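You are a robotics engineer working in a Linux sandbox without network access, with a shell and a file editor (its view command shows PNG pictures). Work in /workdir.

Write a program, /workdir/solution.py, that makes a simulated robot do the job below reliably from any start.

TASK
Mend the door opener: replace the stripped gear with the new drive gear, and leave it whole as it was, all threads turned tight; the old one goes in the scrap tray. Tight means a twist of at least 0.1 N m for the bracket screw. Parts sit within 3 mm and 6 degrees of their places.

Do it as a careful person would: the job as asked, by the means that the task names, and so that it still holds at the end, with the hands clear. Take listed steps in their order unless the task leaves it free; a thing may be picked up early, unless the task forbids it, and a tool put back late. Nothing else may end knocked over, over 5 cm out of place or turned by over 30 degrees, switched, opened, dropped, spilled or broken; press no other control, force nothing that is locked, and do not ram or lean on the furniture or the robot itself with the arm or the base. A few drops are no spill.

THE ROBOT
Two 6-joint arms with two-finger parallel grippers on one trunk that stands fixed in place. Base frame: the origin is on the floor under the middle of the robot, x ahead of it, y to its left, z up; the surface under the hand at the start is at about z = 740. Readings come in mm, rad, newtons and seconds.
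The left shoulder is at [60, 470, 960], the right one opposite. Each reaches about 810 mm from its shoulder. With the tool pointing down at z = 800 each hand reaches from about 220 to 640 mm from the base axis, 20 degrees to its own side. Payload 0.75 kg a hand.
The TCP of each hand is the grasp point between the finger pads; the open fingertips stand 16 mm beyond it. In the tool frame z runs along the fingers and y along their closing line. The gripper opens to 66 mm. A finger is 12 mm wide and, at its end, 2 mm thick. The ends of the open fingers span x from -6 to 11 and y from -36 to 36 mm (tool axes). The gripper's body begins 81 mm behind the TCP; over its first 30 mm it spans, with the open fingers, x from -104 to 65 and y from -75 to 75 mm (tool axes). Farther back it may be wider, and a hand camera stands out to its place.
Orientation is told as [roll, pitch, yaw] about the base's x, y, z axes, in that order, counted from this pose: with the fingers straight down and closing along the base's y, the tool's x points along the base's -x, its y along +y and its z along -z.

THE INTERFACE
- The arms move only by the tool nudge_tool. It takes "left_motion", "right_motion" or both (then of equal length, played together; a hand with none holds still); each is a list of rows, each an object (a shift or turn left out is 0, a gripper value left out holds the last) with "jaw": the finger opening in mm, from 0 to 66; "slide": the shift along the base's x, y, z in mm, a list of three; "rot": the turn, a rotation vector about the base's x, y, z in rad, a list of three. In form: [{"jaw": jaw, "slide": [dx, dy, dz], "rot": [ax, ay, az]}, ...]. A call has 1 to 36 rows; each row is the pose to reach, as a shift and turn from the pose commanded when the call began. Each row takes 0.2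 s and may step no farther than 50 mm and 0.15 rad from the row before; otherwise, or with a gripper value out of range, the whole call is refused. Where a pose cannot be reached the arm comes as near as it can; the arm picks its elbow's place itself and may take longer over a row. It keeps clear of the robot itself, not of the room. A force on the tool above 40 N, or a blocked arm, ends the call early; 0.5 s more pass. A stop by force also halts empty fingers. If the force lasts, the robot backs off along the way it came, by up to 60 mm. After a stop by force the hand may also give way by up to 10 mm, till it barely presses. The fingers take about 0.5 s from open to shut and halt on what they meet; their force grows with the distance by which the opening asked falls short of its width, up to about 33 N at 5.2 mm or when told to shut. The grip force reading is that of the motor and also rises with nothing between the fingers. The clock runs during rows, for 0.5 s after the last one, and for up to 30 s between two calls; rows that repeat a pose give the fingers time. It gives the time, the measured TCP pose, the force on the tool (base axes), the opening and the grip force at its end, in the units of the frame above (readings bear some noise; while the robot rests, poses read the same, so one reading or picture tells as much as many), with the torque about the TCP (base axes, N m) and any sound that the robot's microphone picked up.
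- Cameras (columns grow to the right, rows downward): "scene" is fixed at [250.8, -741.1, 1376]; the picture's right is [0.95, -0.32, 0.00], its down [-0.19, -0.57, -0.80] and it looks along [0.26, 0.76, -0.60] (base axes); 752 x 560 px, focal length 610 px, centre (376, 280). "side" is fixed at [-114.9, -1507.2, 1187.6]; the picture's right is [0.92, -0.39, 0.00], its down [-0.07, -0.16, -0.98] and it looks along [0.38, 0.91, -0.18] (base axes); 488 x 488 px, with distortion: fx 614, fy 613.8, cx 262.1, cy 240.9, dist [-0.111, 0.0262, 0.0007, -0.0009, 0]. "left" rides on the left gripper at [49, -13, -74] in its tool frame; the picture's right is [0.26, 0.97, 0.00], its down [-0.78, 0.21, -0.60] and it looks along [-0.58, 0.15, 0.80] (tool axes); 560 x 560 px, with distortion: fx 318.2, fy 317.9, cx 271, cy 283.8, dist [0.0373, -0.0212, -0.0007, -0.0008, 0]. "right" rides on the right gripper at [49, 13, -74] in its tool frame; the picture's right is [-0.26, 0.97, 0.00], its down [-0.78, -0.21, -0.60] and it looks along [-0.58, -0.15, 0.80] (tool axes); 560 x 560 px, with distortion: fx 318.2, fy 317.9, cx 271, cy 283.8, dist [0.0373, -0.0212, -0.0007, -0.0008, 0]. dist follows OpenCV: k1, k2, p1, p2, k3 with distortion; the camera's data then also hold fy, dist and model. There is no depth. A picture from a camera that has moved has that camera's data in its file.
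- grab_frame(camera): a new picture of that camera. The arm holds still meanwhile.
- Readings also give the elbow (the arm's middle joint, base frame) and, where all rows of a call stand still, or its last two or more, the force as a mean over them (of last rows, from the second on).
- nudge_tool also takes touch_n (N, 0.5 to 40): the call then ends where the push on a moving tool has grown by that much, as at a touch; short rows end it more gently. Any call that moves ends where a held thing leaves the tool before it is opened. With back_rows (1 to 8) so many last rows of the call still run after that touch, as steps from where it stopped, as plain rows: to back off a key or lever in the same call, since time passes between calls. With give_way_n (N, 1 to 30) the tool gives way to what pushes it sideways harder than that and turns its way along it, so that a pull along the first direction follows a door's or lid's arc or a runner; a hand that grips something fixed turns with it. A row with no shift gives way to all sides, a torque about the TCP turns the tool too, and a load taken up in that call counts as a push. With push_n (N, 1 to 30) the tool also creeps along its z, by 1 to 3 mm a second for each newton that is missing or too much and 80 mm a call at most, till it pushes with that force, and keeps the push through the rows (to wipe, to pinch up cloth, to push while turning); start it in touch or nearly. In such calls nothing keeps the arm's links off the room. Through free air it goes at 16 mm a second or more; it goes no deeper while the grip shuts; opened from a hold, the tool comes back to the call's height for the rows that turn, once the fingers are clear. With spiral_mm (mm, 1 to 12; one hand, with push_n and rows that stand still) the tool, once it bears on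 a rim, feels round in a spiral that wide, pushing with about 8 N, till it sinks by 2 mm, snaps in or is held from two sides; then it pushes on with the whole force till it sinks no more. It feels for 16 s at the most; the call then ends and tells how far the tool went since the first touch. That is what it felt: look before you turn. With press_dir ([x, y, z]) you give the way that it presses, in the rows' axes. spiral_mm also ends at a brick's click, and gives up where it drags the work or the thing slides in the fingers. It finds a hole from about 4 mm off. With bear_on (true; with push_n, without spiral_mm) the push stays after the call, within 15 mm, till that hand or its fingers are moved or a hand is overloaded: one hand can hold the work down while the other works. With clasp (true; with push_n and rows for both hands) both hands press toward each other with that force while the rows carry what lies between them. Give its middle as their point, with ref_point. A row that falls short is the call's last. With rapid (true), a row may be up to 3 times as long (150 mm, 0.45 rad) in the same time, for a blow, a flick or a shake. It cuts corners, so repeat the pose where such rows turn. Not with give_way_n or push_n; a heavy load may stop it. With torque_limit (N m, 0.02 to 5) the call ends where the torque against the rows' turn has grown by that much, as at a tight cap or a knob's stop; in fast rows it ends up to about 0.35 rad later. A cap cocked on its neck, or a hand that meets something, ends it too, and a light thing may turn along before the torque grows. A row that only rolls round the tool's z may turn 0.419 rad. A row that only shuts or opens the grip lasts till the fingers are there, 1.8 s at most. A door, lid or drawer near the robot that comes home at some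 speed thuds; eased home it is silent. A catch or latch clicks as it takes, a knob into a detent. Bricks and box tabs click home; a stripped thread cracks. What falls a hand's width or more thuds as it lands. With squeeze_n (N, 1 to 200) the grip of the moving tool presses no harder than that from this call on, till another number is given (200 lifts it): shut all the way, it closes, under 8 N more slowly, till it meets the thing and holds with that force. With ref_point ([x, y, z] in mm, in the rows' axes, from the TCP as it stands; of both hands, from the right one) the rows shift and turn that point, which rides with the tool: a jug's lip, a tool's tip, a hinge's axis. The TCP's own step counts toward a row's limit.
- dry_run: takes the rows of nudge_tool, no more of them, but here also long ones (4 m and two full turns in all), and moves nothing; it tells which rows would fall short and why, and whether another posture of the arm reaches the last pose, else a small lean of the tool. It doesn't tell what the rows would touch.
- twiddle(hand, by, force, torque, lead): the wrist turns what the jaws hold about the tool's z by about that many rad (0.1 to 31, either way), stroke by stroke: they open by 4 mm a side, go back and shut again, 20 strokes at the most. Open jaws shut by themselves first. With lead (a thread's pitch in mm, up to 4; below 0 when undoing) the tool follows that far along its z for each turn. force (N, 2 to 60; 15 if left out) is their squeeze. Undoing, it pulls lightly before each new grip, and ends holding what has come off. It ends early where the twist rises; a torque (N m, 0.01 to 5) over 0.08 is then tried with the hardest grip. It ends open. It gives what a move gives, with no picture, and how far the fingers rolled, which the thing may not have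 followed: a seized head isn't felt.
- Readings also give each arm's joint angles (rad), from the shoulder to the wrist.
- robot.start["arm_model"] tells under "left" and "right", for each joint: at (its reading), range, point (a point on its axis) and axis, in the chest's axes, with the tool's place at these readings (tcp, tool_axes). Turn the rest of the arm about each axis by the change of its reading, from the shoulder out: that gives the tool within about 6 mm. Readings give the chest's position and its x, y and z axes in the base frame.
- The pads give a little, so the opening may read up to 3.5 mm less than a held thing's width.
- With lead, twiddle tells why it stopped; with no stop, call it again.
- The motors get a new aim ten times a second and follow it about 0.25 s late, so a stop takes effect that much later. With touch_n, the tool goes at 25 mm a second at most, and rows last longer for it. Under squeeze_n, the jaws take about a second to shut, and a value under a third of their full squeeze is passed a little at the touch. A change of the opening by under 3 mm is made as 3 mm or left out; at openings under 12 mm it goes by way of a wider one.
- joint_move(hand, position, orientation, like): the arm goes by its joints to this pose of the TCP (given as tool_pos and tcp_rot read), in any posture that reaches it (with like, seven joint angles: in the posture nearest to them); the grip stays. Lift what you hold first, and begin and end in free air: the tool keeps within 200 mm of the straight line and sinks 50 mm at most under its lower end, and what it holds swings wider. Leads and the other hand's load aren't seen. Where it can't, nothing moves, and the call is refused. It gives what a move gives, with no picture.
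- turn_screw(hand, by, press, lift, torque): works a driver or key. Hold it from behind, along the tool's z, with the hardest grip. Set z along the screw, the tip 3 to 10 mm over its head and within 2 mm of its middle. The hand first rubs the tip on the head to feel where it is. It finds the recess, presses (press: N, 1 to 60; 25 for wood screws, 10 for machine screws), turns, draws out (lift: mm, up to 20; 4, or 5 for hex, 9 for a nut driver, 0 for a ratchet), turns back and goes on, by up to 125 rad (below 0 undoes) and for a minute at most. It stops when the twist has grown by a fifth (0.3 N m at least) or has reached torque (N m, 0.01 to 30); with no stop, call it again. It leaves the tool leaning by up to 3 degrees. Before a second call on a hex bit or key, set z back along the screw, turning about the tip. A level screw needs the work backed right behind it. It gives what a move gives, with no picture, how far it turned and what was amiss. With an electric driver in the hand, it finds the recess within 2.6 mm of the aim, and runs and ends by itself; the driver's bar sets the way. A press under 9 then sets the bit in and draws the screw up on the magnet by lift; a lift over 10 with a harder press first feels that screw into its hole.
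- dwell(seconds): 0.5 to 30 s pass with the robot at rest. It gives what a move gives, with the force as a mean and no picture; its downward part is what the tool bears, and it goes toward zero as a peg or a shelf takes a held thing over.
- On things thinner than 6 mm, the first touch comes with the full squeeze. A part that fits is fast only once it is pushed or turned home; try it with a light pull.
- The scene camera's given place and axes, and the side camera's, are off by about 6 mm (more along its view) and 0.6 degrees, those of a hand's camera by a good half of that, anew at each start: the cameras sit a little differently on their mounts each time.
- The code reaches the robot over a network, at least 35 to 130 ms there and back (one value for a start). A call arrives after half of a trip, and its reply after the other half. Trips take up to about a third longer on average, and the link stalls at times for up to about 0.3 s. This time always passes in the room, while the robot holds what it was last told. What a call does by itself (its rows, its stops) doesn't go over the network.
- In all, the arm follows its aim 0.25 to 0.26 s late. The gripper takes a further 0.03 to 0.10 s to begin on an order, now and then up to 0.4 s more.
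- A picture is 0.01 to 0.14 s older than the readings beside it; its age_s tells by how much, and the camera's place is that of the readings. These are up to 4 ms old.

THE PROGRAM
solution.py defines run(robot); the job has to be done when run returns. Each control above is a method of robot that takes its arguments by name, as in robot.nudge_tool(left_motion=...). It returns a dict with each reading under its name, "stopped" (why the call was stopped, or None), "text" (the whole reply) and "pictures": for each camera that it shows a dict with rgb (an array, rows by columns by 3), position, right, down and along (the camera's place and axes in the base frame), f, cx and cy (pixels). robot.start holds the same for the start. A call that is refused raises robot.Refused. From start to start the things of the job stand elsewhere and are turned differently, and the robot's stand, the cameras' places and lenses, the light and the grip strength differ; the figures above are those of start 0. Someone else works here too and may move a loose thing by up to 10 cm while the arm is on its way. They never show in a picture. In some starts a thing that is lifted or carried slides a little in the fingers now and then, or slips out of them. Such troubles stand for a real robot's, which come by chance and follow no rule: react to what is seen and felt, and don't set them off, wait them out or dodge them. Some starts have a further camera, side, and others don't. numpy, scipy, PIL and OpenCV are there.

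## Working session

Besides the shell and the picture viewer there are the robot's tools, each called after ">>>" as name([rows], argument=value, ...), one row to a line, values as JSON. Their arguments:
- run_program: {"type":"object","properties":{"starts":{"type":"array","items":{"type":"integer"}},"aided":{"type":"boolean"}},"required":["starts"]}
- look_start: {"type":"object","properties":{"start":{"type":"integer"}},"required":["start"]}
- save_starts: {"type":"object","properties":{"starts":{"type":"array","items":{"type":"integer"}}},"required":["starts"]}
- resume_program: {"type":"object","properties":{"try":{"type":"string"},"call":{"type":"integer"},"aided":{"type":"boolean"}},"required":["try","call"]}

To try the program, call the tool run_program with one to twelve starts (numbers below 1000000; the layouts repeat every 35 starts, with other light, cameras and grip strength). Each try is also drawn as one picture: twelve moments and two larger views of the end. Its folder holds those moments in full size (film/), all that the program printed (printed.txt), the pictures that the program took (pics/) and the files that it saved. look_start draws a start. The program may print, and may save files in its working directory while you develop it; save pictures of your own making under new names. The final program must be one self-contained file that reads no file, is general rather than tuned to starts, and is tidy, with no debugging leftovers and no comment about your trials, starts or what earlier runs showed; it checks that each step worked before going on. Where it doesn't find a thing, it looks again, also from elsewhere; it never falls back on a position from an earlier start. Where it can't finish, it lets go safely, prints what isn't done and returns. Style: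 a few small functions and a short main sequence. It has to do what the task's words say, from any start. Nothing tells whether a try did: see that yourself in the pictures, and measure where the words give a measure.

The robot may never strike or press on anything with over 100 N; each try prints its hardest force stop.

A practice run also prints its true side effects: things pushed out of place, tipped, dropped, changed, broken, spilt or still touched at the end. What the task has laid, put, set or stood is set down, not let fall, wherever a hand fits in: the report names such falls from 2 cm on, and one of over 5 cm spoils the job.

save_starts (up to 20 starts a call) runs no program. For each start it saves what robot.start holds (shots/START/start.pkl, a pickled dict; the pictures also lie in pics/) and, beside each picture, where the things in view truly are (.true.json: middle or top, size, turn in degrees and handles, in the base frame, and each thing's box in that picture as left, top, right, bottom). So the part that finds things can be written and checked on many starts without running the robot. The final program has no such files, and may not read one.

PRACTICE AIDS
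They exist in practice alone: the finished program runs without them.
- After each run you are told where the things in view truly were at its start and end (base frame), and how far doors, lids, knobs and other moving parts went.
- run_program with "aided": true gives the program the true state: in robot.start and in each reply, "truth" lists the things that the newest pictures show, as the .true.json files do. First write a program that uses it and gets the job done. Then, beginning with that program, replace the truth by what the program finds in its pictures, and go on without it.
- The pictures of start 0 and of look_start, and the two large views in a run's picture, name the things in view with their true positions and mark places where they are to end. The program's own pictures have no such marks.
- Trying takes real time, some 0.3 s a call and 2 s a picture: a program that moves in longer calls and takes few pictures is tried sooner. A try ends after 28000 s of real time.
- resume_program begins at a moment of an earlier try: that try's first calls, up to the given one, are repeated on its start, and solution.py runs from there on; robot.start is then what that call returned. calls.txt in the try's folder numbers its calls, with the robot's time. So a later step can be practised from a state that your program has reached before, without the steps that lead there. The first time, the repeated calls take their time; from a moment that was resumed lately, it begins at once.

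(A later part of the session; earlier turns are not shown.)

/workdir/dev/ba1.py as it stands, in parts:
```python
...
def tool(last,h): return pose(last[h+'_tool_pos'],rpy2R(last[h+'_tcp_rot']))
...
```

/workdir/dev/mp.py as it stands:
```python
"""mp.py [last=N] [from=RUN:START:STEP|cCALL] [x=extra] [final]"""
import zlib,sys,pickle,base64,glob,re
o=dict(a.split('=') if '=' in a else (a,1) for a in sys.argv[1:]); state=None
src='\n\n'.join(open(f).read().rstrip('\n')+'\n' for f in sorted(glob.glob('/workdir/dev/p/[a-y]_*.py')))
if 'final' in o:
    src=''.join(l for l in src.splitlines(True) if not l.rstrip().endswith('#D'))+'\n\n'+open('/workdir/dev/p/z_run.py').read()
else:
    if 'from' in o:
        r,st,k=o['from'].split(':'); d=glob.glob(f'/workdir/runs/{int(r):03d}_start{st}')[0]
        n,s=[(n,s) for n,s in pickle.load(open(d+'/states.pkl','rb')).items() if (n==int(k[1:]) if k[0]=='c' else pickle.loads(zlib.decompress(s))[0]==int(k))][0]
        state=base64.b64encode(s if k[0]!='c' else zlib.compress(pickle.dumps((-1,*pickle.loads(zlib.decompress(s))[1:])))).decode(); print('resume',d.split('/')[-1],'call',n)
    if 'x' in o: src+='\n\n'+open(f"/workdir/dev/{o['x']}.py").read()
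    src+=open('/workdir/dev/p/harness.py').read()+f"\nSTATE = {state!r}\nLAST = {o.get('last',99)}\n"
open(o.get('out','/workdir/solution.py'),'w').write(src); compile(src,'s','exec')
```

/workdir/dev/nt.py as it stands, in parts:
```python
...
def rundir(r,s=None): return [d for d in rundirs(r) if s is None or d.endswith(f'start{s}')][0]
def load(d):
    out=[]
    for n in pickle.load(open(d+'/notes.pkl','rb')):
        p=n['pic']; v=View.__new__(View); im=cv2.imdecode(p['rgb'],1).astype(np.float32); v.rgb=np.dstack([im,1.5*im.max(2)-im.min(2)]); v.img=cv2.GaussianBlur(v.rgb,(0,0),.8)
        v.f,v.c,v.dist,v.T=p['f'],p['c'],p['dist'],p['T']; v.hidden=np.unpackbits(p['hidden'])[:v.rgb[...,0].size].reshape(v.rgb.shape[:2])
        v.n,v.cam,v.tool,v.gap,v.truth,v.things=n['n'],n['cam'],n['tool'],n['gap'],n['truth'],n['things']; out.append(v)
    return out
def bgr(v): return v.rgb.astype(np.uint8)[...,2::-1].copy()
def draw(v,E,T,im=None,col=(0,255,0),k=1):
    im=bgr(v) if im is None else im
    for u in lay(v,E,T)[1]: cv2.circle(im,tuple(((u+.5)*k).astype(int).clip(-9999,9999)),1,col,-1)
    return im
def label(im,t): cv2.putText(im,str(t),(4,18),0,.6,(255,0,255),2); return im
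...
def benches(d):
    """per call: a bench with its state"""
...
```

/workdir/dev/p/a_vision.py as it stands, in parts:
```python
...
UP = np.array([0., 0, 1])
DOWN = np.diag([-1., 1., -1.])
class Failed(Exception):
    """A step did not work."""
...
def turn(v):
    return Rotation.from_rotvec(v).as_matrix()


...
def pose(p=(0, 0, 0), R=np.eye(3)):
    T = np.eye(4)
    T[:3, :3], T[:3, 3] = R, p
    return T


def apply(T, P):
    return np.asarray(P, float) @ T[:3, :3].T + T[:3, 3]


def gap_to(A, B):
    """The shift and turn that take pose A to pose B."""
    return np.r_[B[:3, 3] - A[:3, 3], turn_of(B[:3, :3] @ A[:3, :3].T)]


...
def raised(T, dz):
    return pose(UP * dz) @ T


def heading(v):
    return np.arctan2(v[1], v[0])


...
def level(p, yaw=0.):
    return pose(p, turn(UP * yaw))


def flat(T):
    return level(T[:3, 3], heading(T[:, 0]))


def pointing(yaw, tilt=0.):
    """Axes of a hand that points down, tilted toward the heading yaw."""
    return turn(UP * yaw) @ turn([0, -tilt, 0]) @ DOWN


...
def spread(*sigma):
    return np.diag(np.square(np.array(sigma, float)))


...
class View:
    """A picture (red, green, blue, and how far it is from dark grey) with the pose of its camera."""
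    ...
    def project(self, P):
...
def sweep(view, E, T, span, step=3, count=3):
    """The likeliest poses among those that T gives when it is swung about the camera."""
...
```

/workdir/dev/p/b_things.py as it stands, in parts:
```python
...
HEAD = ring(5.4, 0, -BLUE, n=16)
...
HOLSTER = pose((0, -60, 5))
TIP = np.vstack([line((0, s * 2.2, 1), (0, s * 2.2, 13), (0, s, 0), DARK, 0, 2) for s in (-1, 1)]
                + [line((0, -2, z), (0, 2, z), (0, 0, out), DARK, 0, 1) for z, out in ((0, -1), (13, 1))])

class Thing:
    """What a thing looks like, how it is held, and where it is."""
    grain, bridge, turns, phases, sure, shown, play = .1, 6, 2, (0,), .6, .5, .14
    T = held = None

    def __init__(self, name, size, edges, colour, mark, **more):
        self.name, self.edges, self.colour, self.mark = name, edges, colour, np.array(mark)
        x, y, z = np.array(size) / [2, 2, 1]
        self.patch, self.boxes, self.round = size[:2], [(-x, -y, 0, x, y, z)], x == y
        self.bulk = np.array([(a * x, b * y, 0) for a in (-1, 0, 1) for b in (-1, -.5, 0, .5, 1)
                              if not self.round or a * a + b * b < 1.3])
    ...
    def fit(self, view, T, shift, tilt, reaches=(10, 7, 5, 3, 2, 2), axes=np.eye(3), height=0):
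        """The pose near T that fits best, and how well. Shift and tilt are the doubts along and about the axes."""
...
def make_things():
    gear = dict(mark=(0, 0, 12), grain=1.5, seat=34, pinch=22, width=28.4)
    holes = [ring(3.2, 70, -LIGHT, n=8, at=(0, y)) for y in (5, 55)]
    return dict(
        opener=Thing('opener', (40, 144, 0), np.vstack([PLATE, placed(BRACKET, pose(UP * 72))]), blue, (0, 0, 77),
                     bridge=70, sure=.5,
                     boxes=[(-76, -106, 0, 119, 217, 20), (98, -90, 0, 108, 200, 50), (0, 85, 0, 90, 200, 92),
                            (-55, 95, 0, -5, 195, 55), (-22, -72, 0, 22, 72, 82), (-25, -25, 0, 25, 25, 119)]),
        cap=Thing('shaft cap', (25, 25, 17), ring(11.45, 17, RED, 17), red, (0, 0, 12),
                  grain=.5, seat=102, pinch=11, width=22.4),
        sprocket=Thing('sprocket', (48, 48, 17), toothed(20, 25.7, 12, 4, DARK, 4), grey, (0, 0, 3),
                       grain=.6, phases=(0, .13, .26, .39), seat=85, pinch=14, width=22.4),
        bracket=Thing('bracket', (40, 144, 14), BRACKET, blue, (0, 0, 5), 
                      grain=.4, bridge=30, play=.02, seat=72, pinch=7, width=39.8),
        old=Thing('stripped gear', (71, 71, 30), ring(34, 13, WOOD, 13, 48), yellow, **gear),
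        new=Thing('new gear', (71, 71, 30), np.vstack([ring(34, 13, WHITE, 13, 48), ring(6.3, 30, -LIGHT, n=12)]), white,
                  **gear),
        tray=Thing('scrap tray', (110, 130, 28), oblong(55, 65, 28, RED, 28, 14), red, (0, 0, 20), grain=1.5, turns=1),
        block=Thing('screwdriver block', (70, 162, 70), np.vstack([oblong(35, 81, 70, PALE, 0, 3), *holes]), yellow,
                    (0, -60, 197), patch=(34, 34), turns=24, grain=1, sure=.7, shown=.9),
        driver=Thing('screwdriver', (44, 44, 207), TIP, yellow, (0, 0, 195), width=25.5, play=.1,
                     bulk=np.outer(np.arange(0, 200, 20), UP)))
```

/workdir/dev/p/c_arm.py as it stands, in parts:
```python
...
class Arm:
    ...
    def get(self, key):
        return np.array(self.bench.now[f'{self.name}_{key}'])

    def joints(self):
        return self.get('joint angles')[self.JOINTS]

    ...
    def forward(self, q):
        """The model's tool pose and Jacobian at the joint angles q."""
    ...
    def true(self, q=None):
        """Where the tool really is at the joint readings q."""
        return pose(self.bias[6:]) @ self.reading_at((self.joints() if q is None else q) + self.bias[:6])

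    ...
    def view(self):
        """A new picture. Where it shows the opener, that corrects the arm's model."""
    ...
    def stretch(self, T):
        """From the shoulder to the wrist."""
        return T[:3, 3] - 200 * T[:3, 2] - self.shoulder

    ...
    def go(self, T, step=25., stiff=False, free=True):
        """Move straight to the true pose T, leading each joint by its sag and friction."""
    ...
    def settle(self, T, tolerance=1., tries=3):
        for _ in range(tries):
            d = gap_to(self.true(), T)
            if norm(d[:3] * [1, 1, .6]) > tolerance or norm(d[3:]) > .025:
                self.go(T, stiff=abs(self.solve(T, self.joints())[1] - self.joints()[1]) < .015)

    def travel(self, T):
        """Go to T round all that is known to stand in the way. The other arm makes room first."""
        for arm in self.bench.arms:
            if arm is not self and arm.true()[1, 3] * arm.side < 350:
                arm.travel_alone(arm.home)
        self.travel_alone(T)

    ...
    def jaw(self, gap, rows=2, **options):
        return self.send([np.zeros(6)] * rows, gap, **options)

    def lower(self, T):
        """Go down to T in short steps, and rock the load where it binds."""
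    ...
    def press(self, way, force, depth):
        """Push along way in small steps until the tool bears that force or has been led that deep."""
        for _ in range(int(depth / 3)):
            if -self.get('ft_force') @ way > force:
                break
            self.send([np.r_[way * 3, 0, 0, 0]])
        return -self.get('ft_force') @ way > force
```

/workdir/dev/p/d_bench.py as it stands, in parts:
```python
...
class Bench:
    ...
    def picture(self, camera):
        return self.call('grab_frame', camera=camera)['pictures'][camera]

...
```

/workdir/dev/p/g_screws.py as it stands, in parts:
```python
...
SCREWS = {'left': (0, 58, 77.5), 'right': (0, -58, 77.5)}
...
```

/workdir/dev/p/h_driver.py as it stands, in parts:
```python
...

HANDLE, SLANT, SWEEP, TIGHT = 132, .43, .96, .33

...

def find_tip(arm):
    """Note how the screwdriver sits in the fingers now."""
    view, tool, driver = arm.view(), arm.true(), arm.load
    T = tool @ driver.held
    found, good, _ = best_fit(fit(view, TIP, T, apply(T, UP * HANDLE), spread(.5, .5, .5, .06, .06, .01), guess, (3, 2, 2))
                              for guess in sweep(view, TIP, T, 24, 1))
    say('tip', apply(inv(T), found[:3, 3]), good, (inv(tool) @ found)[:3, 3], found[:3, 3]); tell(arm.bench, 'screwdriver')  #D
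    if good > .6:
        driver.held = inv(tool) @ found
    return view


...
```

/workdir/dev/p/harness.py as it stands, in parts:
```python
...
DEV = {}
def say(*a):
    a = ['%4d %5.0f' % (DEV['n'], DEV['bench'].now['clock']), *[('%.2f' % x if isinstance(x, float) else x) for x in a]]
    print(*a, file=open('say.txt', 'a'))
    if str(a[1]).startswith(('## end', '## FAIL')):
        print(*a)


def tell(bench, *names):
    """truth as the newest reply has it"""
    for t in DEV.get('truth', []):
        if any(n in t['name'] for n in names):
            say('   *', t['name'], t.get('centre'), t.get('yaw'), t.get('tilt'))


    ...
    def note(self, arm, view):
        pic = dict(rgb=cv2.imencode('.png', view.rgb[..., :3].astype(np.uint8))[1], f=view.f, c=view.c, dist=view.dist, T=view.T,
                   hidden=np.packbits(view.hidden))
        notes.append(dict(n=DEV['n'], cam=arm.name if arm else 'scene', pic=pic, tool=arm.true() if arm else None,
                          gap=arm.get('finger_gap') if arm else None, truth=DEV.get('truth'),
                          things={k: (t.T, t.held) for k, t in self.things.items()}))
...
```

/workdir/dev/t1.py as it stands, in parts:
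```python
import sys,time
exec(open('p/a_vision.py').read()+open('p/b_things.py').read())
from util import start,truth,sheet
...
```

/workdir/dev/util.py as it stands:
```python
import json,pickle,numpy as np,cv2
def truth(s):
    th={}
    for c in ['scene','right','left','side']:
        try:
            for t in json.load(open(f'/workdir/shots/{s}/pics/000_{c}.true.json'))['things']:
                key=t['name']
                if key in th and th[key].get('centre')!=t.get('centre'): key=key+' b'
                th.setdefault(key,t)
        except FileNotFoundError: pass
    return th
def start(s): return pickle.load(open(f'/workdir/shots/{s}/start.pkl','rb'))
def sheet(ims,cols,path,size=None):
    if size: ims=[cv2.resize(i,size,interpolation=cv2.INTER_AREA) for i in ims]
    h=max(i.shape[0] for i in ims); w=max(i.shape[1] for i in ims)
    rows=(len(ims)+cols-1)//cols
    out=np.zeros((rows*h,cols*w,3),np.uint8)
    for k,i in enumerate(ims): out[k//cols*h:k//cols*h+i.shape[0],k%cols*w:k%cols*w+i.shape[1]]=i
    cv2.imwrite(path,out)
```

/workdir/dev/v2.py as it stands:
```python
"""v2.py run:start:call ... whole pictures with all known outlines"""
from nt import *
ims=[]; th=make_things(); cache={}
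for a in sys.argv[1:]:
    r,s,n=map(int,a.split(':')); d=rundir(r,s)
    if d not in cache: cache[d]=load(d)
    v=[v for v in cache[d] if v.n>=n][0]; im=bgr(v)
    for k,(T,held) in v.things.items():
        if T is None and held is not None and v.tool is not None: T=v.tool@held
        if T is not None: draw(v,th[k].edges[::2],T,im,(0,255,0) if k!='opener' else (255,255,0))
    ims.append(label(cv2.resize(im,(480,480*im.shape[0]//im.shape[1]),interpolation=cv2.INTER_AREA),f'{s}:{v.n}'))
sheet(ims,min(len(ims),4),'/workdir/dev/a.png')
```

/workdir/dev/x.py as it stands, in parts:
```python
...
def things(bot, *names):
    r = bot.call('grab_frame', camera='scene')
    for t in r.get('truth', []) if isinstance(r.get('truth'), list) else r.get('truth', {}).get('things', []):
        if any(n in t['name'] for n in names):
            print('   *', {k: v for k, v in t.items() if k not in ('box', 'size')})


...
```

```bash
cd /workdir/dev; cat > t5.py <<'E'
from nt import *
ims=[]; d=rundir(int(sys.argv[1]),int(sys.argv[2]) if sys.argv[2]!='-' else None); V=load(d)
for i,v in enumerate(V):
    if str(v.n) not in sys.argv[3].split(','): continue
    T=v.tool@V[min(i+1,len(V)-1)].things['driver'][1]
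    u=v.project(apply(T,(0,0,10))); x,y=(u-60).clip(0,410).astype(int); K=3.2
    big=cv2.resize(bgr(v),None,fx=K,fy=K,interpolation=cv2.INTER_CUBIC)
    draw(v,TIP,T,big,k=K); draw(v,make_things()['opener'].edges,v.things['opener'][0],big,(255,255,0),k=K)
    ims.append(label(big[int(y*K):int(y*K)+380,int(x*K):int(x*K)+380].copy(),v.n))
sheet(ims,min(4,len(ims)),'a.png')
E
python3 t5.py 47 2 502,506,547,551,592,596,636,640
```

```text
(no output)
```

View /workdir/dev/a.png

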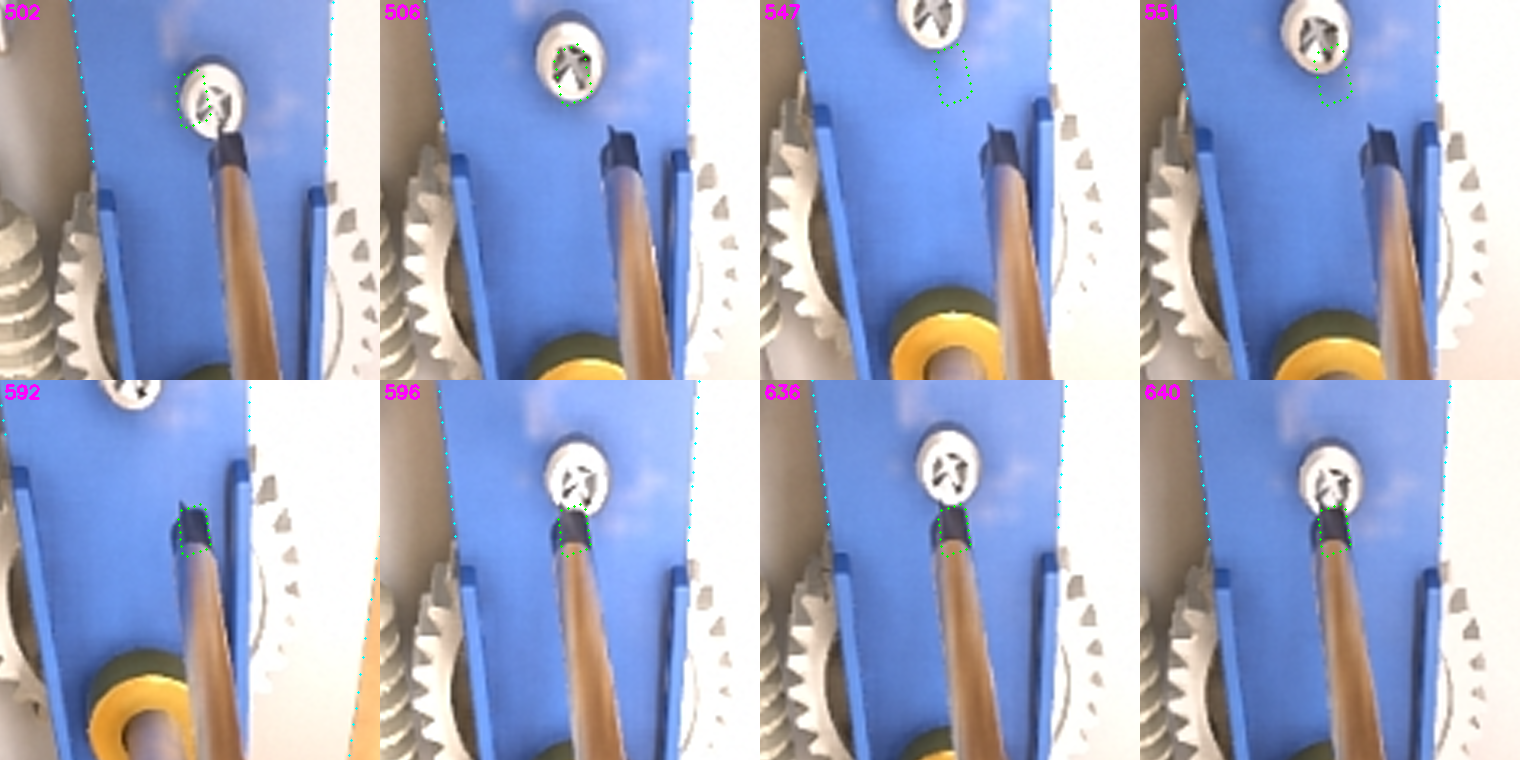

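```bash
cd /workdir/dev; cat > t6.py <<'E'
from nt import *
def dark_spot(view,u,span=36):
    x,y=np.maximum(u-span,0).astype(int)
    light=view.rgb[y:y+2*span,x:x+2*span,:3].max(2)
    soft=cv2.GaussianBlur(light,(0,0),3); around=cv2.morphologyEx(soft,cv2.MORPH_CLOSE,np.ones((21,21)))
    ratio=soft/around
    j,i=np.unravel_index(np.argmin(ratio),ratio.shape)
    sharp=cv2.GaussianBlur(light,(0,0),1)
    n,lab,st,c=cv2.connectedComponentsWithStats((sharp<.7*sharp[j,i]+.3*around[j,i]).astype(np.uint8))
    return c[lab[j,i]]+(x,y),ratio[j,i],st[lab[j,i]][2:]
ims=[]
for r in (45,47):
  V=load(rundir(r))
  for v in V:
    if v.things['driver'][0] is not None: continue
    T=v.tool@inv(pose(UP*132,pointing(0,.43))@pose((-2,0,0)))
    u0=v.project(apply(T,(0,0,10))); u,q,st=dark_spot(v,u0); print(r,v.n,u0,u,q,st)
E
python3 t6.py
```

```text
45 24 [245.94  52.89] [238.2   20.71] 0.25480914 [ 14  12 140]
45 26 [245.94  52.89] [249.4   53.99] 0.50316465 [10 11 85]
45 28 [245.94  52.89] [249.29  54.68] 0.5040607 [ 9 12 84]
47 502 [245.93  52.97] [244.92  47.23] 0.5112066 [11 11 93]
47 506 [245.93  52.97] [244.7  47.2] 0.55014354 [10 11 88]
47 547 [245.93  52.97] [249.24  50.83] 0.56292015 [ 15  29 160]
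47 551 [245.93  52.97] [245.39  46.5 ] 0.6130405 [10 10 74]
47 592 [245.93  52.97] [230.    85.82] 0.49591845 [21  4 66]
47 596 [245.93  52.97] [244.42  46.06] 0.5320095 [11 11 95]
47 636 [245.93  52.97] [244.25  45.22] 0.51299685 [11 11 93]
47 640 [245.93  52.97] [244.25  45.2 ] 0.5030535 [11 11 95]
```

```bash
cd /workdir/dev; python3 - <<'E'
s=open('p/b_things.py').read()
a=s.index("TIP = "); b=s.index("\n\nclass Thing")
s=s[:a]+s[b:]
s=s.replace("(44, 44, 207), TIP,","(44, 44, 207), None,")
open('p/b_things.py','w').write(s)
s=open('p/h_driver.py').read()
a=s.index("def find_tip")
s=s[:a]+'''def dark_spot(views, u, span=36):
    """The middle of the small patch near the pixel u that is dark in all these views, if there is one."""
    x, y = np.maximum(u - span, 0).astype(int)
    light = np.max([view.rgb[y:y + 2 * span, x:x + 2 * span, :3].max(2) for view in views], 0)
    sharp, soft = (cv2.GaussianBlur(light, (0, 0), sigma) for sigma in (1, 3))
    around = cv2.morphologyEx(soft, cv2.MORPH_CLOSE, np.ones((21, 21)))
    at = np.unravel_index(np.argmin(soft / around), soft.shape)
    _, labels, sizes, middles = cv2.connectedComponentsWithStats((sharp < .7 * sharp[at] + .3 * around[at]).astype(np.uint8))
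    say('dark', middles[labels[at]] + (x, y), sizes[labels[at], 2:], soft[at] / around[at])  #D
    return middles[labels[at]] + (x, y) if sizes[labels[at], 2:4].max() < 18 and soft[at] < .8 * around[at] else None


def hover(arm, T):
    """Hold the screwdriver at the pose T and note how it sits in the fingers. Gives the last view."""
    driver, views = arm.load, []
    for shift in (14, 0, -14, 0):
        arm.travel(T @ pose((0, shift, abs(shift))) @ inv(driver.held))
        views.append(arm.view())
        now, eye = arm.true() @ driver.held, views[-1].T[:3, 3]
        pinch, bit = apply(now, [UP * HANDLE, UP * BIT])
        u = None if shift else dark_spot(views, views[-1].project(bit))
        if u is not None:
            ray = views[-1].ray(u)
            axis = pinch - eye - ray * ((bit - eye) @ now[:3, 2]) / (ray @ now[:3, 2])
            driver.held = inv(arm.true()) @ pose(pinch, turn(np.cross(now[:3, 2], axis / norm(axis)))) @ pose(-pinch) @ now
            say('tip', driver.held[:3, 3], (arm.true() @ driver.held)[:3, 3]); tell(arm.bench, 'screwdriver')  #D
            return views[-1]
    raise Failed('the tip of the screwdriver was not seen')


def tighten(bench, name):
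    """Set the tip in a screw's head and swing the hand round it until the twist has risen."""
    arm, driver, head = bench.right, bench.driver, apply(bench.opener.T, SCREWS[name])

    def hand(angle, height):
        return axis @ level((0, 0, 0), angle) @ pose((.4 * min(height, 0), 0, height)) @ inv(driver.held)

    for tilt in np.arange(0, .27, .01):
        axis = pose(head, pointing(heading(head - arm.shoulder), tilt) @ DOWN)
        if norm(arm.stretch(hand(SWEEP, 0))) < 585:
            break
    say('lean', tilt, norm(arm.stretch(hand(SWEEP, 0))))  #D
    for _ in range(2):
        view = hover(arm, hand(SWEEP, 22) @ driver.held)
        T, good, _ = fit(view, HEAD, pose(head), head, spread(3, 3, .1, .01, .01, .01), reaches=(8, 5, 3, 2, 2))
        say('head', T[:3, 3] - head, good)  #D
        if good > .6:
            axis[:3, 3] = T[:3, 3]
        arm.settle(hand(SWEEP, 9), .6)
        say('over', apply(inv(axis), (arm.true() @ driver.held)[:3, 3]))  #D
        arm.view()  #D
        arm.go(hand(SWEEP, -3), 4, free=False)
        say('down', apply(inv(axis), (arm.true() @ driver.held)[:3, 3]))  #D
        arm.view()  #D
        twists = []
        for angle in np.linspace(SWEEP, -SWEEP, 17):
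            arm.go(hand(angle, -9), free=False)
            twists.append(arm.get('moment') @ axis[:3, 2])
            v = View(bench.picture('right'), arm.true() @ arm.mount); bench.note(arm, v)  #D
            say('  ', angle, apply(inv(axis), (arm.true() @ driver.held)[:3, 3]), arm.get('ft_force') @ axis[:3, :3], twists[-1], arm.get('finger_gap'), [t['yaw'] for t in DEV['truth'] if t['name'] == 'bracket screw' and abs(t['centre'][1] - head[1]) < 30])  #D
            if twists[-1] > TIGHT:
                break
        arm.go(hand(angle + .08, 20), 6, free=False)
        if twists[-1] > TIGHT:
            return
    raise Failed(f'the {name} screw does not come tight')


def return_driver(bench):
    """Stand the screwdriver in its hole again."""
    arm, block, driver = bench.right, bench.block, bench.driver

    def hand(height):
        return level(apply(block.T @ HOLSTER, UP * height), heading((block.T @ driver.stood)[:, 0])) @ inv(driver.held)

    view = hover(arm, hand(95) @ driver.held)
    T, good = block.fit(view, block.T, (5, 5, 2), (.01, .01))
    say('block', gap_to(block.T, T)[:3], good)  #D
    block.T = flat(T)
    arm.settle(hand(75), .7)
    arm.view()  #D
    arm.lower(hand(0))
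    arm.press(-UP, 5, 9)
    say('stood', gap_to(hand(0), arm.true())[:3], arm.get('ft_force'))  #D
    driver.T = block.T @ HOLSTER
    arm.jaw(60)
    arm.load = None
    arm.go(raised(arm.true(), 115), 15, free=False)
'''
s=s.replace("HANDLE, SLANT, SWEEP, TIGHT = 132,","HANDLE, BIT, SLANT, SWEEP, TIGHT = 132, 4.5,")
open('p/h_driver.py','w').write(s)
E
sed -i 's/draw(v,TIP,T,big,k=K);/[cv2.circle(big,tuple(((v.project(apply(T,(0,0,z)))+.5)*K).astype(int)),2,(0,255,0),-1) for z in (0,4.5,40)];/; s/V\[min(i+1,len(V)-1)\]/v/' t5.py
python3 mp.py from=43:2:11 last=0 x=x2
```

```text
resume 043_start2 call 490
```

>>> resume_program(try="043_start2", call=490, aided=true)

```text
start 2: the program ran to its end; ended at 1013 s after 100 calls; force stops 0; side effects: opn driver is still touched; picture: runs/048_start2/film.png
truly, at the start (base frame, mm): new drive gear middle [603.0, 124.0, 755.0], turned 151.0 degrees; bearing bracket middle [450.0, 60.0, 818.0], turned -90.0 degrees; chain sprocket middle [450.0, 60.0, 833.0], turned -90.0 degrees; bracket screw middle [450.0, 118.0, 811.0], turned -90.0 degrees; bracket screw middle [450.0, 2.0, 811.0], turned -90.0 degrees; shaft cap middle [450.0, 60.0, 851.0], turned -90.0 degrees; stripped gear middle [450.0, 60.0, 789.0], turned -90.0 degrees; scrap tray inside top [627.0, -147.0, 744.0], turned 11.0 degrees; cross screwdriver middle [332.0, -287.0, 848.0], turned -124.0 degrees; screw block middle [346.0, -225.0, 775.0], turned -106.0 degrees; scrap tray middle [627.0, -147.0, 754.0], turned -79.0 degrees
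truly, at the end (base frame, mm): new drive gear middle [450.0, 60.0, 789.0], turned 96.0 degrees; bearing bracket middle [450.0, 61.0, 818.0], turned -89.0 degrees; chain sprocket middle [311.0, -22.0, 748.0], turned -106.0 degrees; bracket screw middle [450.0, 118.0, 811.0], turned 138.0 degrees; bracket screw middle [450.0, 2.0, 811.0], turned 119.0 degrees; shaft cap middle [336.0, 62.0, 748.0], turned -100.0 degrees; stripped gear middle [642.0, -150.0, 759.0], turned -113.0 degrees; scrap tray inside top [627.0, -147.0, 744.0], turned 11.0 degrees; cross screwdriver middle [446.0, -7.0, 939.0], turned 167.0 degrees; screw block middle [346.0, -225.0, 775.0], turned -106.0 degrees; scrap tray middle [627.0, -147.0, 754.0], turned -79.0 degrees; leaflet middle [808.0, 171.0, 873.0], turned -101.0 degrees
 490   902 ## end 0 cpu 0.39
ighten(b, 'right')
    ~~~~~~~^^^^^^^^^^^^
  File "solution.py", line 1084, in tighten
    raise Failed(f'the {name} screw does not come tight')
<run_path>.Failed: the right screw does not come tight

 590  1013 ## FAILED in 0
```

```bash
cd /workdir/dev; cat ../runs/048_start2/say.txt | cut -c1-140 | grep -v "route\|\* cross\|locate"
```

```text
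 490   902 ## end 0 cpu 0.39
 494   911 driver 0.77 [  5.61   0.03 195.  ]
 499   921 pinched [0.34 0.19 0.28] 25.5 [-1.5 -0.5 -0.1]
 500   925 lifted [-1.44  1.17 87.71] 25.5 [ 2.6  0.6 -3.2]
 500   925 lean 0.04 584.07
 504   930 dark [245.97  51.34] [11 11 93] 0.52378666
 504   930 tip [ 55.26  -0.17 120.78] [443.9    6.55 835.03]
 504   930 head [-0.5   3.44  0.  ] 0.31
 507   933 over [ 0.62 -0.9  10.1 ]
 509   935 down [-0.11 -2.8  -2.72]
 512   936    0.96 [-0.03 -3.01 -2.94] [ 1.29 -0.14  0.55] -0.03 25.5 [119.0]
 514   938    0.84 [ 1.46 -3.43 -2.82] [13.64 -0.81  3.26] 0.10 25.5 [119.0]
 516   940    0.72 [ 2.07 -3.57 -2.67] [13.55 -1.15  3.86] 0.08 25.5 [119.0]
 518   942    0.60 [ 2.45 -3.63 -2.57] [11.05 -0.9   1.06] 0.04 25.5 [119.0]
 520   944    0.48 [ 2.18 -3.32 -2.33] [ 7.31 -1.21  0.91] 0.02 25.5 [119.0]
 522   946    0.36 [ 2.1  -2.74 -2.34] [13.04 -0.89  2.78] 0.03 25.5 [119.0]
 524   948    0.24 [ 1.91 -2.61 -2.17] [ 4.85 -1.09 -0.49] -0.02 25.5 [119.0]
 526   949    0.12 [ 2.42 -2.57 -2.32] [10.45 -1.38  5.09] 0.03 25.5 [119.0]
 528   951    0.00 [ 1.65 -2.34 -2.26] [ 2.75 -1.69  5.69] -0.04 25.5 [119.0]
 530   953    -0.12 [ 1.31 -2.23 -2.23] [-4.8  -0.39  3.8 ] 0.01 25.5 [119.0]
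 532   955    -0.24 [ 1.4  -2.03 -2.31] [-4.9  -1.44  5.8 ] 0.07 25.5 [119.0]
 534   957    -0.36 [ 1.18 -1.61 -2.42] [-10.85  -0.89   3.34] 0.06 25.5 [119.0]
 536   959    -0.48 [ 1.11 -1.5  -2.76] [-1.11  0.15  7.55] -0.00 25.5 [119.0]
 538   961    -0.60 [ 0.87 -0.88 -3.03] [-10.54  -0.98   6.03] 0.07 25.5 [119.0]
 540   963    -0.72 [ 0.84 -0.86 -3.23] [-12.31  -1.14   6.8 ] 0.11 25.5 [119.0]
 542   964    -0.84 [ 0.43 -0.6  -3.18] [-12.98  -1.64   5.52] 0.07 25.5 [119.0]
 544   966    -0.96 [ 0.32 -0.93 -3.23] [-13.02  -1.42   5.83] 0.13 25.5 [119.0]
 549   974 dark [245.98  50.82] [ 11  12 106] 0.5436322
 549   974 tip [ 55.47  -0.1  120.69] [444.27   6.03 835.17]
 549   974 head [ 1.66 -2.18 -0.  ] 0.37
 552   978 over [-1.86  0.57  2.28]
 554   979 down [-1.32 -1.7  -2.4 ]
 557   980    0.96 [-1.31 -1.87 -2.66] [13.42 -1.2   5.97] 0.02 25.2 [119.0]
 559   982    0.84 [-0.6  -2.26 -2.41] [10.65 -1.27  2.78] 0.06 25.2 [119.0]
 561   984    0.72 [ 0.71 -2.41 -2.14] [11.97 -2.47  5.23] 0.07 25.2 [119.0]
 563   986    0.60 [ 0.36 -2.54 -2.  ] [ 7.67 -1.03  0.49] 0.04 25.2 [119.0]
 565   988    0.48 [ 0.31 -2.54 -1.92] [12.19 -1.72  3.22] 0.06 25.2 [119.0]
 567   990    0.36 [-0.76 -2.31 -1.85] [ 0.15 -0.87 -1.11] -0.02 25.2 [119.0]
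 569   992    0.24 [ 0.33 -2.01 -2.02] [ 9.42 -0.42  5.33] 0.04 25.2 [119.0]
 571   994    0.12 [ 0.59 -1.99 -1.83] [ 5.12 -0.32  2.5 ] -0.00 25.2 [119.0]
 573   996    0.00 [ 0.95 -1.77 -1.78] [ 3.51 -1.32 12.97] -0.00 25.2 [119.0]
 575   998    -0.12 [ 1.29 -1.93 -1.97] [ 4.36 -0.14  9.63] -0.02 25.2 [119.0]
 577   999    -0.24 [ 1.2  -1.66 -1.93] [-9.4  -0.4   4.38] 0.07 25.2 [119.0]
 579  1001    -0.36 [ 1.52 -1.35 -2.03] [-9.33 -1.39  5.28] 0.08 25.2 [119.0]
 581  1003    -0.48 [ 1.25 -1.17 -2.01] [-9.45 -0.46  5.18] 0.05 25.2 [119.0]
 583  1005    -0.60 [ 1.09 -1.08 -2.05] [-9.73 -1.35  5.99] 0.09 25.2 [119.0]
 585  1007    -0.72 [ 0.97 -0.89 -2.17] [-10.04  -1.82   4.71] 0.07 25.2 [119.0]
 587  1009    -0.84 [ 0.77 -0.81 -2.22] [-11.31  -1.68   4.76] 0.10 25.2 [119.0]
 589  1011    -0.96 [ 0.76 -0.65 -2.5 ] [-12.97  -1.86   4.52] 0.05 25.2 [119.0]
 590  1013 Traceback (most recent call last):
  File "solution.py", line 1235, in run
    extra(bench)
    ~~~~~^^^^^^^
  File "solution.py", line 1145, in extra
    tighten(b, 'right')
    ~~~~~~~^^^^^^^^^^^^
  File "solution.py", line 1084, in tighten
    raise Failed(f'the {name} screw does not come tight')
<run_path>.Failed: the right screw does not come tight

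 590  1013 ## FAILED in 0
```

```bash
cd /workdir/dev; python3 t5.py 48 2 502,504,508,510,528,549,553,555; grep locate ../runs/048_start2/say.txt | cut -c1-130
```

```text
 494   911   locate right [-1.79  0.53 -1.39] [0.12 0.26 0.01] 1.00 [2.91 1.86 3.44]
 502   928   locate right [-0.01  2.79  0.54] [ 0.67 -0.26 -0.26] 0.52 [0.72 1.43 0.62]
 504   930   locate right [-0.54  0.11 -0.05] [-0.07 -0.13 -0.02] 0.49 [0.5  1.52 0.52]
 508   933   locate right [-0.11  0.1   0.09] [-0.02 -0.1  -0.01] 0.47 [0.43 1.47 0.47]
 510   935   locate right [-0.13  0.14  0.09] [-0.06 -0.07  0.02] 0.46 [0.37 1.48 0.41]
 547   973   locate right [-0.11  0.27 -0.1 ] [-0.01 -0.03 -0.  ] 0.45 [0.39 1.3  0.46]
 549   974   locate right [-0.27  0.11  0.27] [-0.02  0.02 -0.01] 0.48 [0.36 1.44 0.43]
 553   978   locate right [0.13 0.04 0.15] [-0.03 -0.07  0.01] 0.46 [0.32 1.44 0.38]
 555   979   locate right [-0.18  0.11  0.07] [-0.07 -0.01  0.03] 0.46 [0.3  1.46 0.34]
```

View /workdir/dev/a.png

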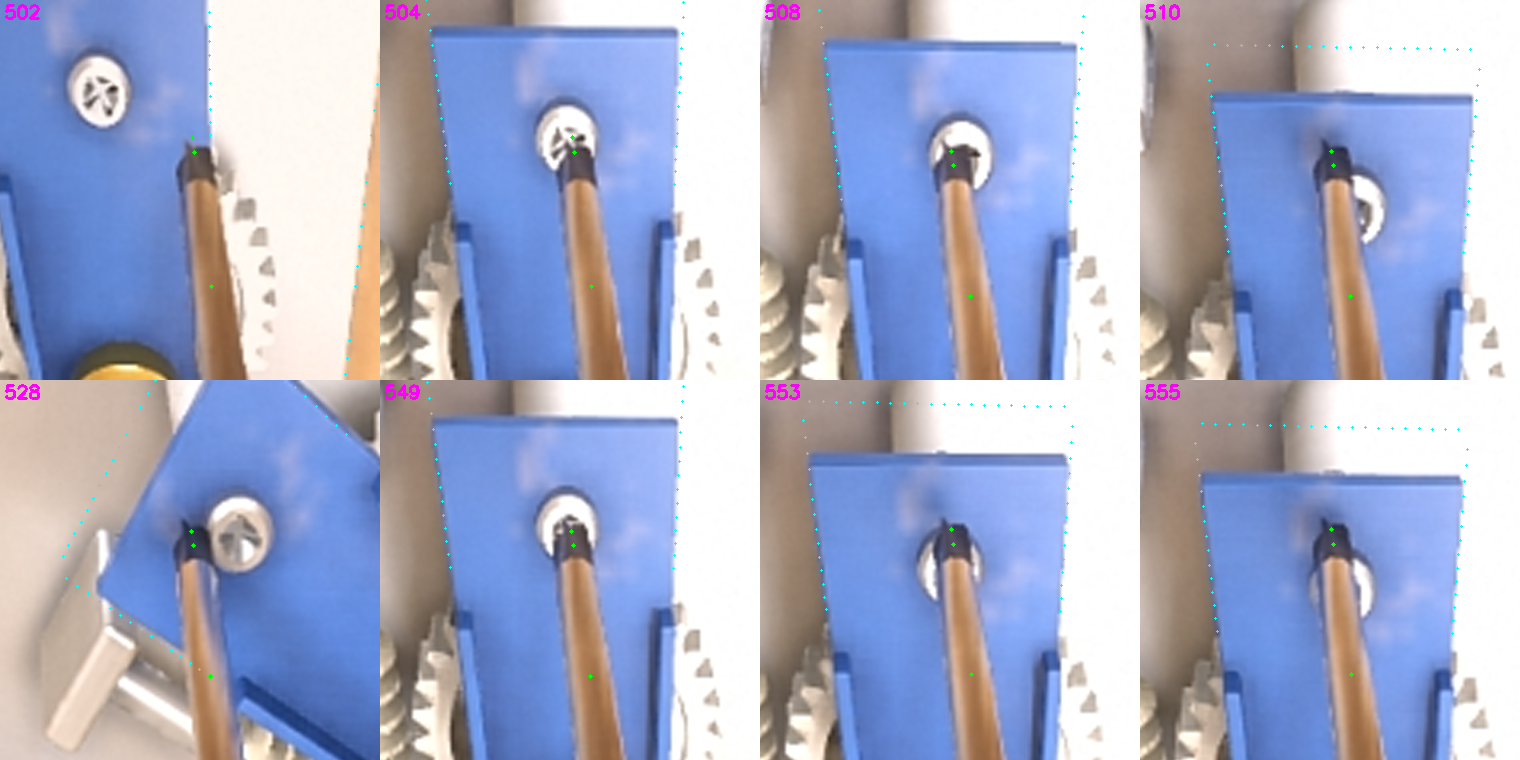

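```bash
cd /workdir/dev; cat > t7.py <<'E'
from nt import *
d=rundir(48); V={v.n:v for v in load(d)}; B=dict(benches(d))
for n in (494,502,504):
    b=B[n-1]; arm=b.right; v=V[n]; print(n,arm.joints(),arm.seen_at,arm.bias,np.sqrt(np.diag(arm.doubt)))
    q,tool=arm.joints(),arm.true(); v.T=tool@arm.mount
    drift = .0005 + abs(q - arm.seen_at)[[0, 1, 2, 2, 2, 5]] * [.012, .012, .012, .012, .012, .0024]
    doubt = arm.doubt + spread(*drift, .2, .2, .2)
    H = np.hstack([arm.forward(q + arm.bias[:6])[1], np.eye(6)[:, :3]])
    S = H @ doubt @ H.T + spread(.1, .1, .1, .001, .001, .001); print('S',np.sqrt(np.diag(S))*[1,1,1,57,57,57])
    where=b.opener.T; E=b.opener.edges
    for k in (1,16):
      for g in sweep(v,E,where,60,3,4)+[where]:
        T,good,left=fit(v,E,where,tool[:3,3],S*k,g); print('  ',k,gap_to(tool,where@inv(T)@tool)*[1,1,1,57,57,57],'%.2f'%good)
E
python3 t7.py; python3 v2.py 48:2:494 48:2:502 48:2:504
```

```text
494 [ 0.62 -0.15  1.94 -0.02  1.38 -0.02] [ 0.94  0.88  0.85 -0.02  0.98 -0.01] [-0.    0.   -0.    0.02 -0.03 -0.   -8.26  1.81  0.9 ] [0.   0.02 0.03 0.   0.01 0.   2.98 3.12 2.88]
S [5.32 3.77 6.96 0.99 1.18 0.32]
   1 [-1.79  0.53 -1.39  0.11  0.26  0.01] 1.00
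   1 [-1.79  0.52 -1.4   0.11  0.25  0.01] 1.00
   1 [ 9.82 10.77 24.23  3.71 -3.18 -0.14] 0.11
   1 [-1.8   0.52 -1.4   0.12  0.25  0.01] 1.00
   1 [-1.79  0.53 -1.39  0.11  0.25  0.01] 1.00
   16 [-2.63  0.19 -2.52  0.23  0.1  -0.  ] 1.00
   16 [-2.66  0.18 -2.58  0.23  0.1  -0.  ] 1.00
   16 [-11.38  27.11  17.28   3.35   2.34   1.95] 0.35
   16 [-7.62 13.92  6.67  1.76  0.94  1.14] 0.37
   16 [-2.61  0.19 -2.49  0.22  0.11 -0.  ] 1.00
502 [ 0.78  0.77  0.72  0.35  1.46 -1.09] [ 0.62 -0.15  1.94 -0.02  1.38 -0.02] [-0.   -0.    0.01  0.03 -0.04 -0.   -8.09  2.47  0.61] [0.01 0.02 0.02 0.01 0.02 0.   2.89 2.79 2.79]
S [ 4.22  3.89 10.13  1.18  1.21  0.57]
   1 [ 0.29  4.42 -0.2   1.01 -0.15 -0.32] 0.52
   1 [-0.78 -1.89  1.64 -0.25 -0.47 -0.14] 0.51
   1 [-0.76 -1.88  1.63 -0.24 -0.47 -0.14] 0.51
   1 [-0.01  2.79  0.54  0.67 -0.26 -0.26] 0.52
   1 [-0.76 -1.9   1.64 -0.24 -0.47 -0.14] 0.51
   16 [-1.46 12.5   0.95  0.2  -0.67 -0.09] 0.53
   16 [-1.35 -2.54  1.43 -0.12 -0.63 -0.12] 0.49
   16 [-1.35 -2.53  1.44 -0.12 -0.63 -0.11] 0.49
   16 [-1.54 15.    0.33  0.67 -0.69 -0.1 ] 0.52
   16 [-1.34 -2.55  1.42 -0.11 -0.63 -0.12] 0.49
504 [ 0.76  0.85  0.6   0.35  1.5  -1.09] [ 0.78  0.77  0.72  0.35  1.46 -1.09] [-0.   -0.    0.01  0.03 -0.05 -0.   -8.46  2.85  0.22] [0.   0.01 0.02 0.   0.01 0.   2.63 2.38 2.69]
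S [0.95 1.61 1.35 0.29 0.26 0.18]
   1 [-0.54  0.11 -0.04 -0.07 -0.13 -0.02] 0.50
   1 [-0.54  0.11 -0.05 -0.07 -0.13 -0.02] 0.49
   1 [-0.44 -5.28 -0.32 -0.18 -0.08 -0.03] 0.55
   1 [-0.55  0.08  0.01 -0.08 -0.13 -0.02] 0.49
   1 [-0.54  0.11 -0.05 -0.07 -0.13 -0.02] 0.49
   16 [-1.38 16.31 -0.44  0.7  -0.35 -0.14] 0.52
   16 [-1.14  8.27  0.07  0.04 -0.3  -0.05] 0.54
   16 [-1.18 -5.13  0.49 -0.38 -0.31  0.  ] 0.57
   16 [-1.31 17.   -0.49  0.66 -0.34 -0.12] 0.54
   16 [-1.14  8.27  0.07  0.04 -0.3  -0.05] 0.54Traceback (most recent call last):
  File "/workdir/dev/v2.py", line 10, in <module>
    if T is not None: draw(v,th[k].edges[::2],T,im,(0,255,0) if k!='opener' else (255,255,0))
                             ~~~~~~~~~~~^^^^^
TypeError: 'NoneType' object is not subscriptable
```

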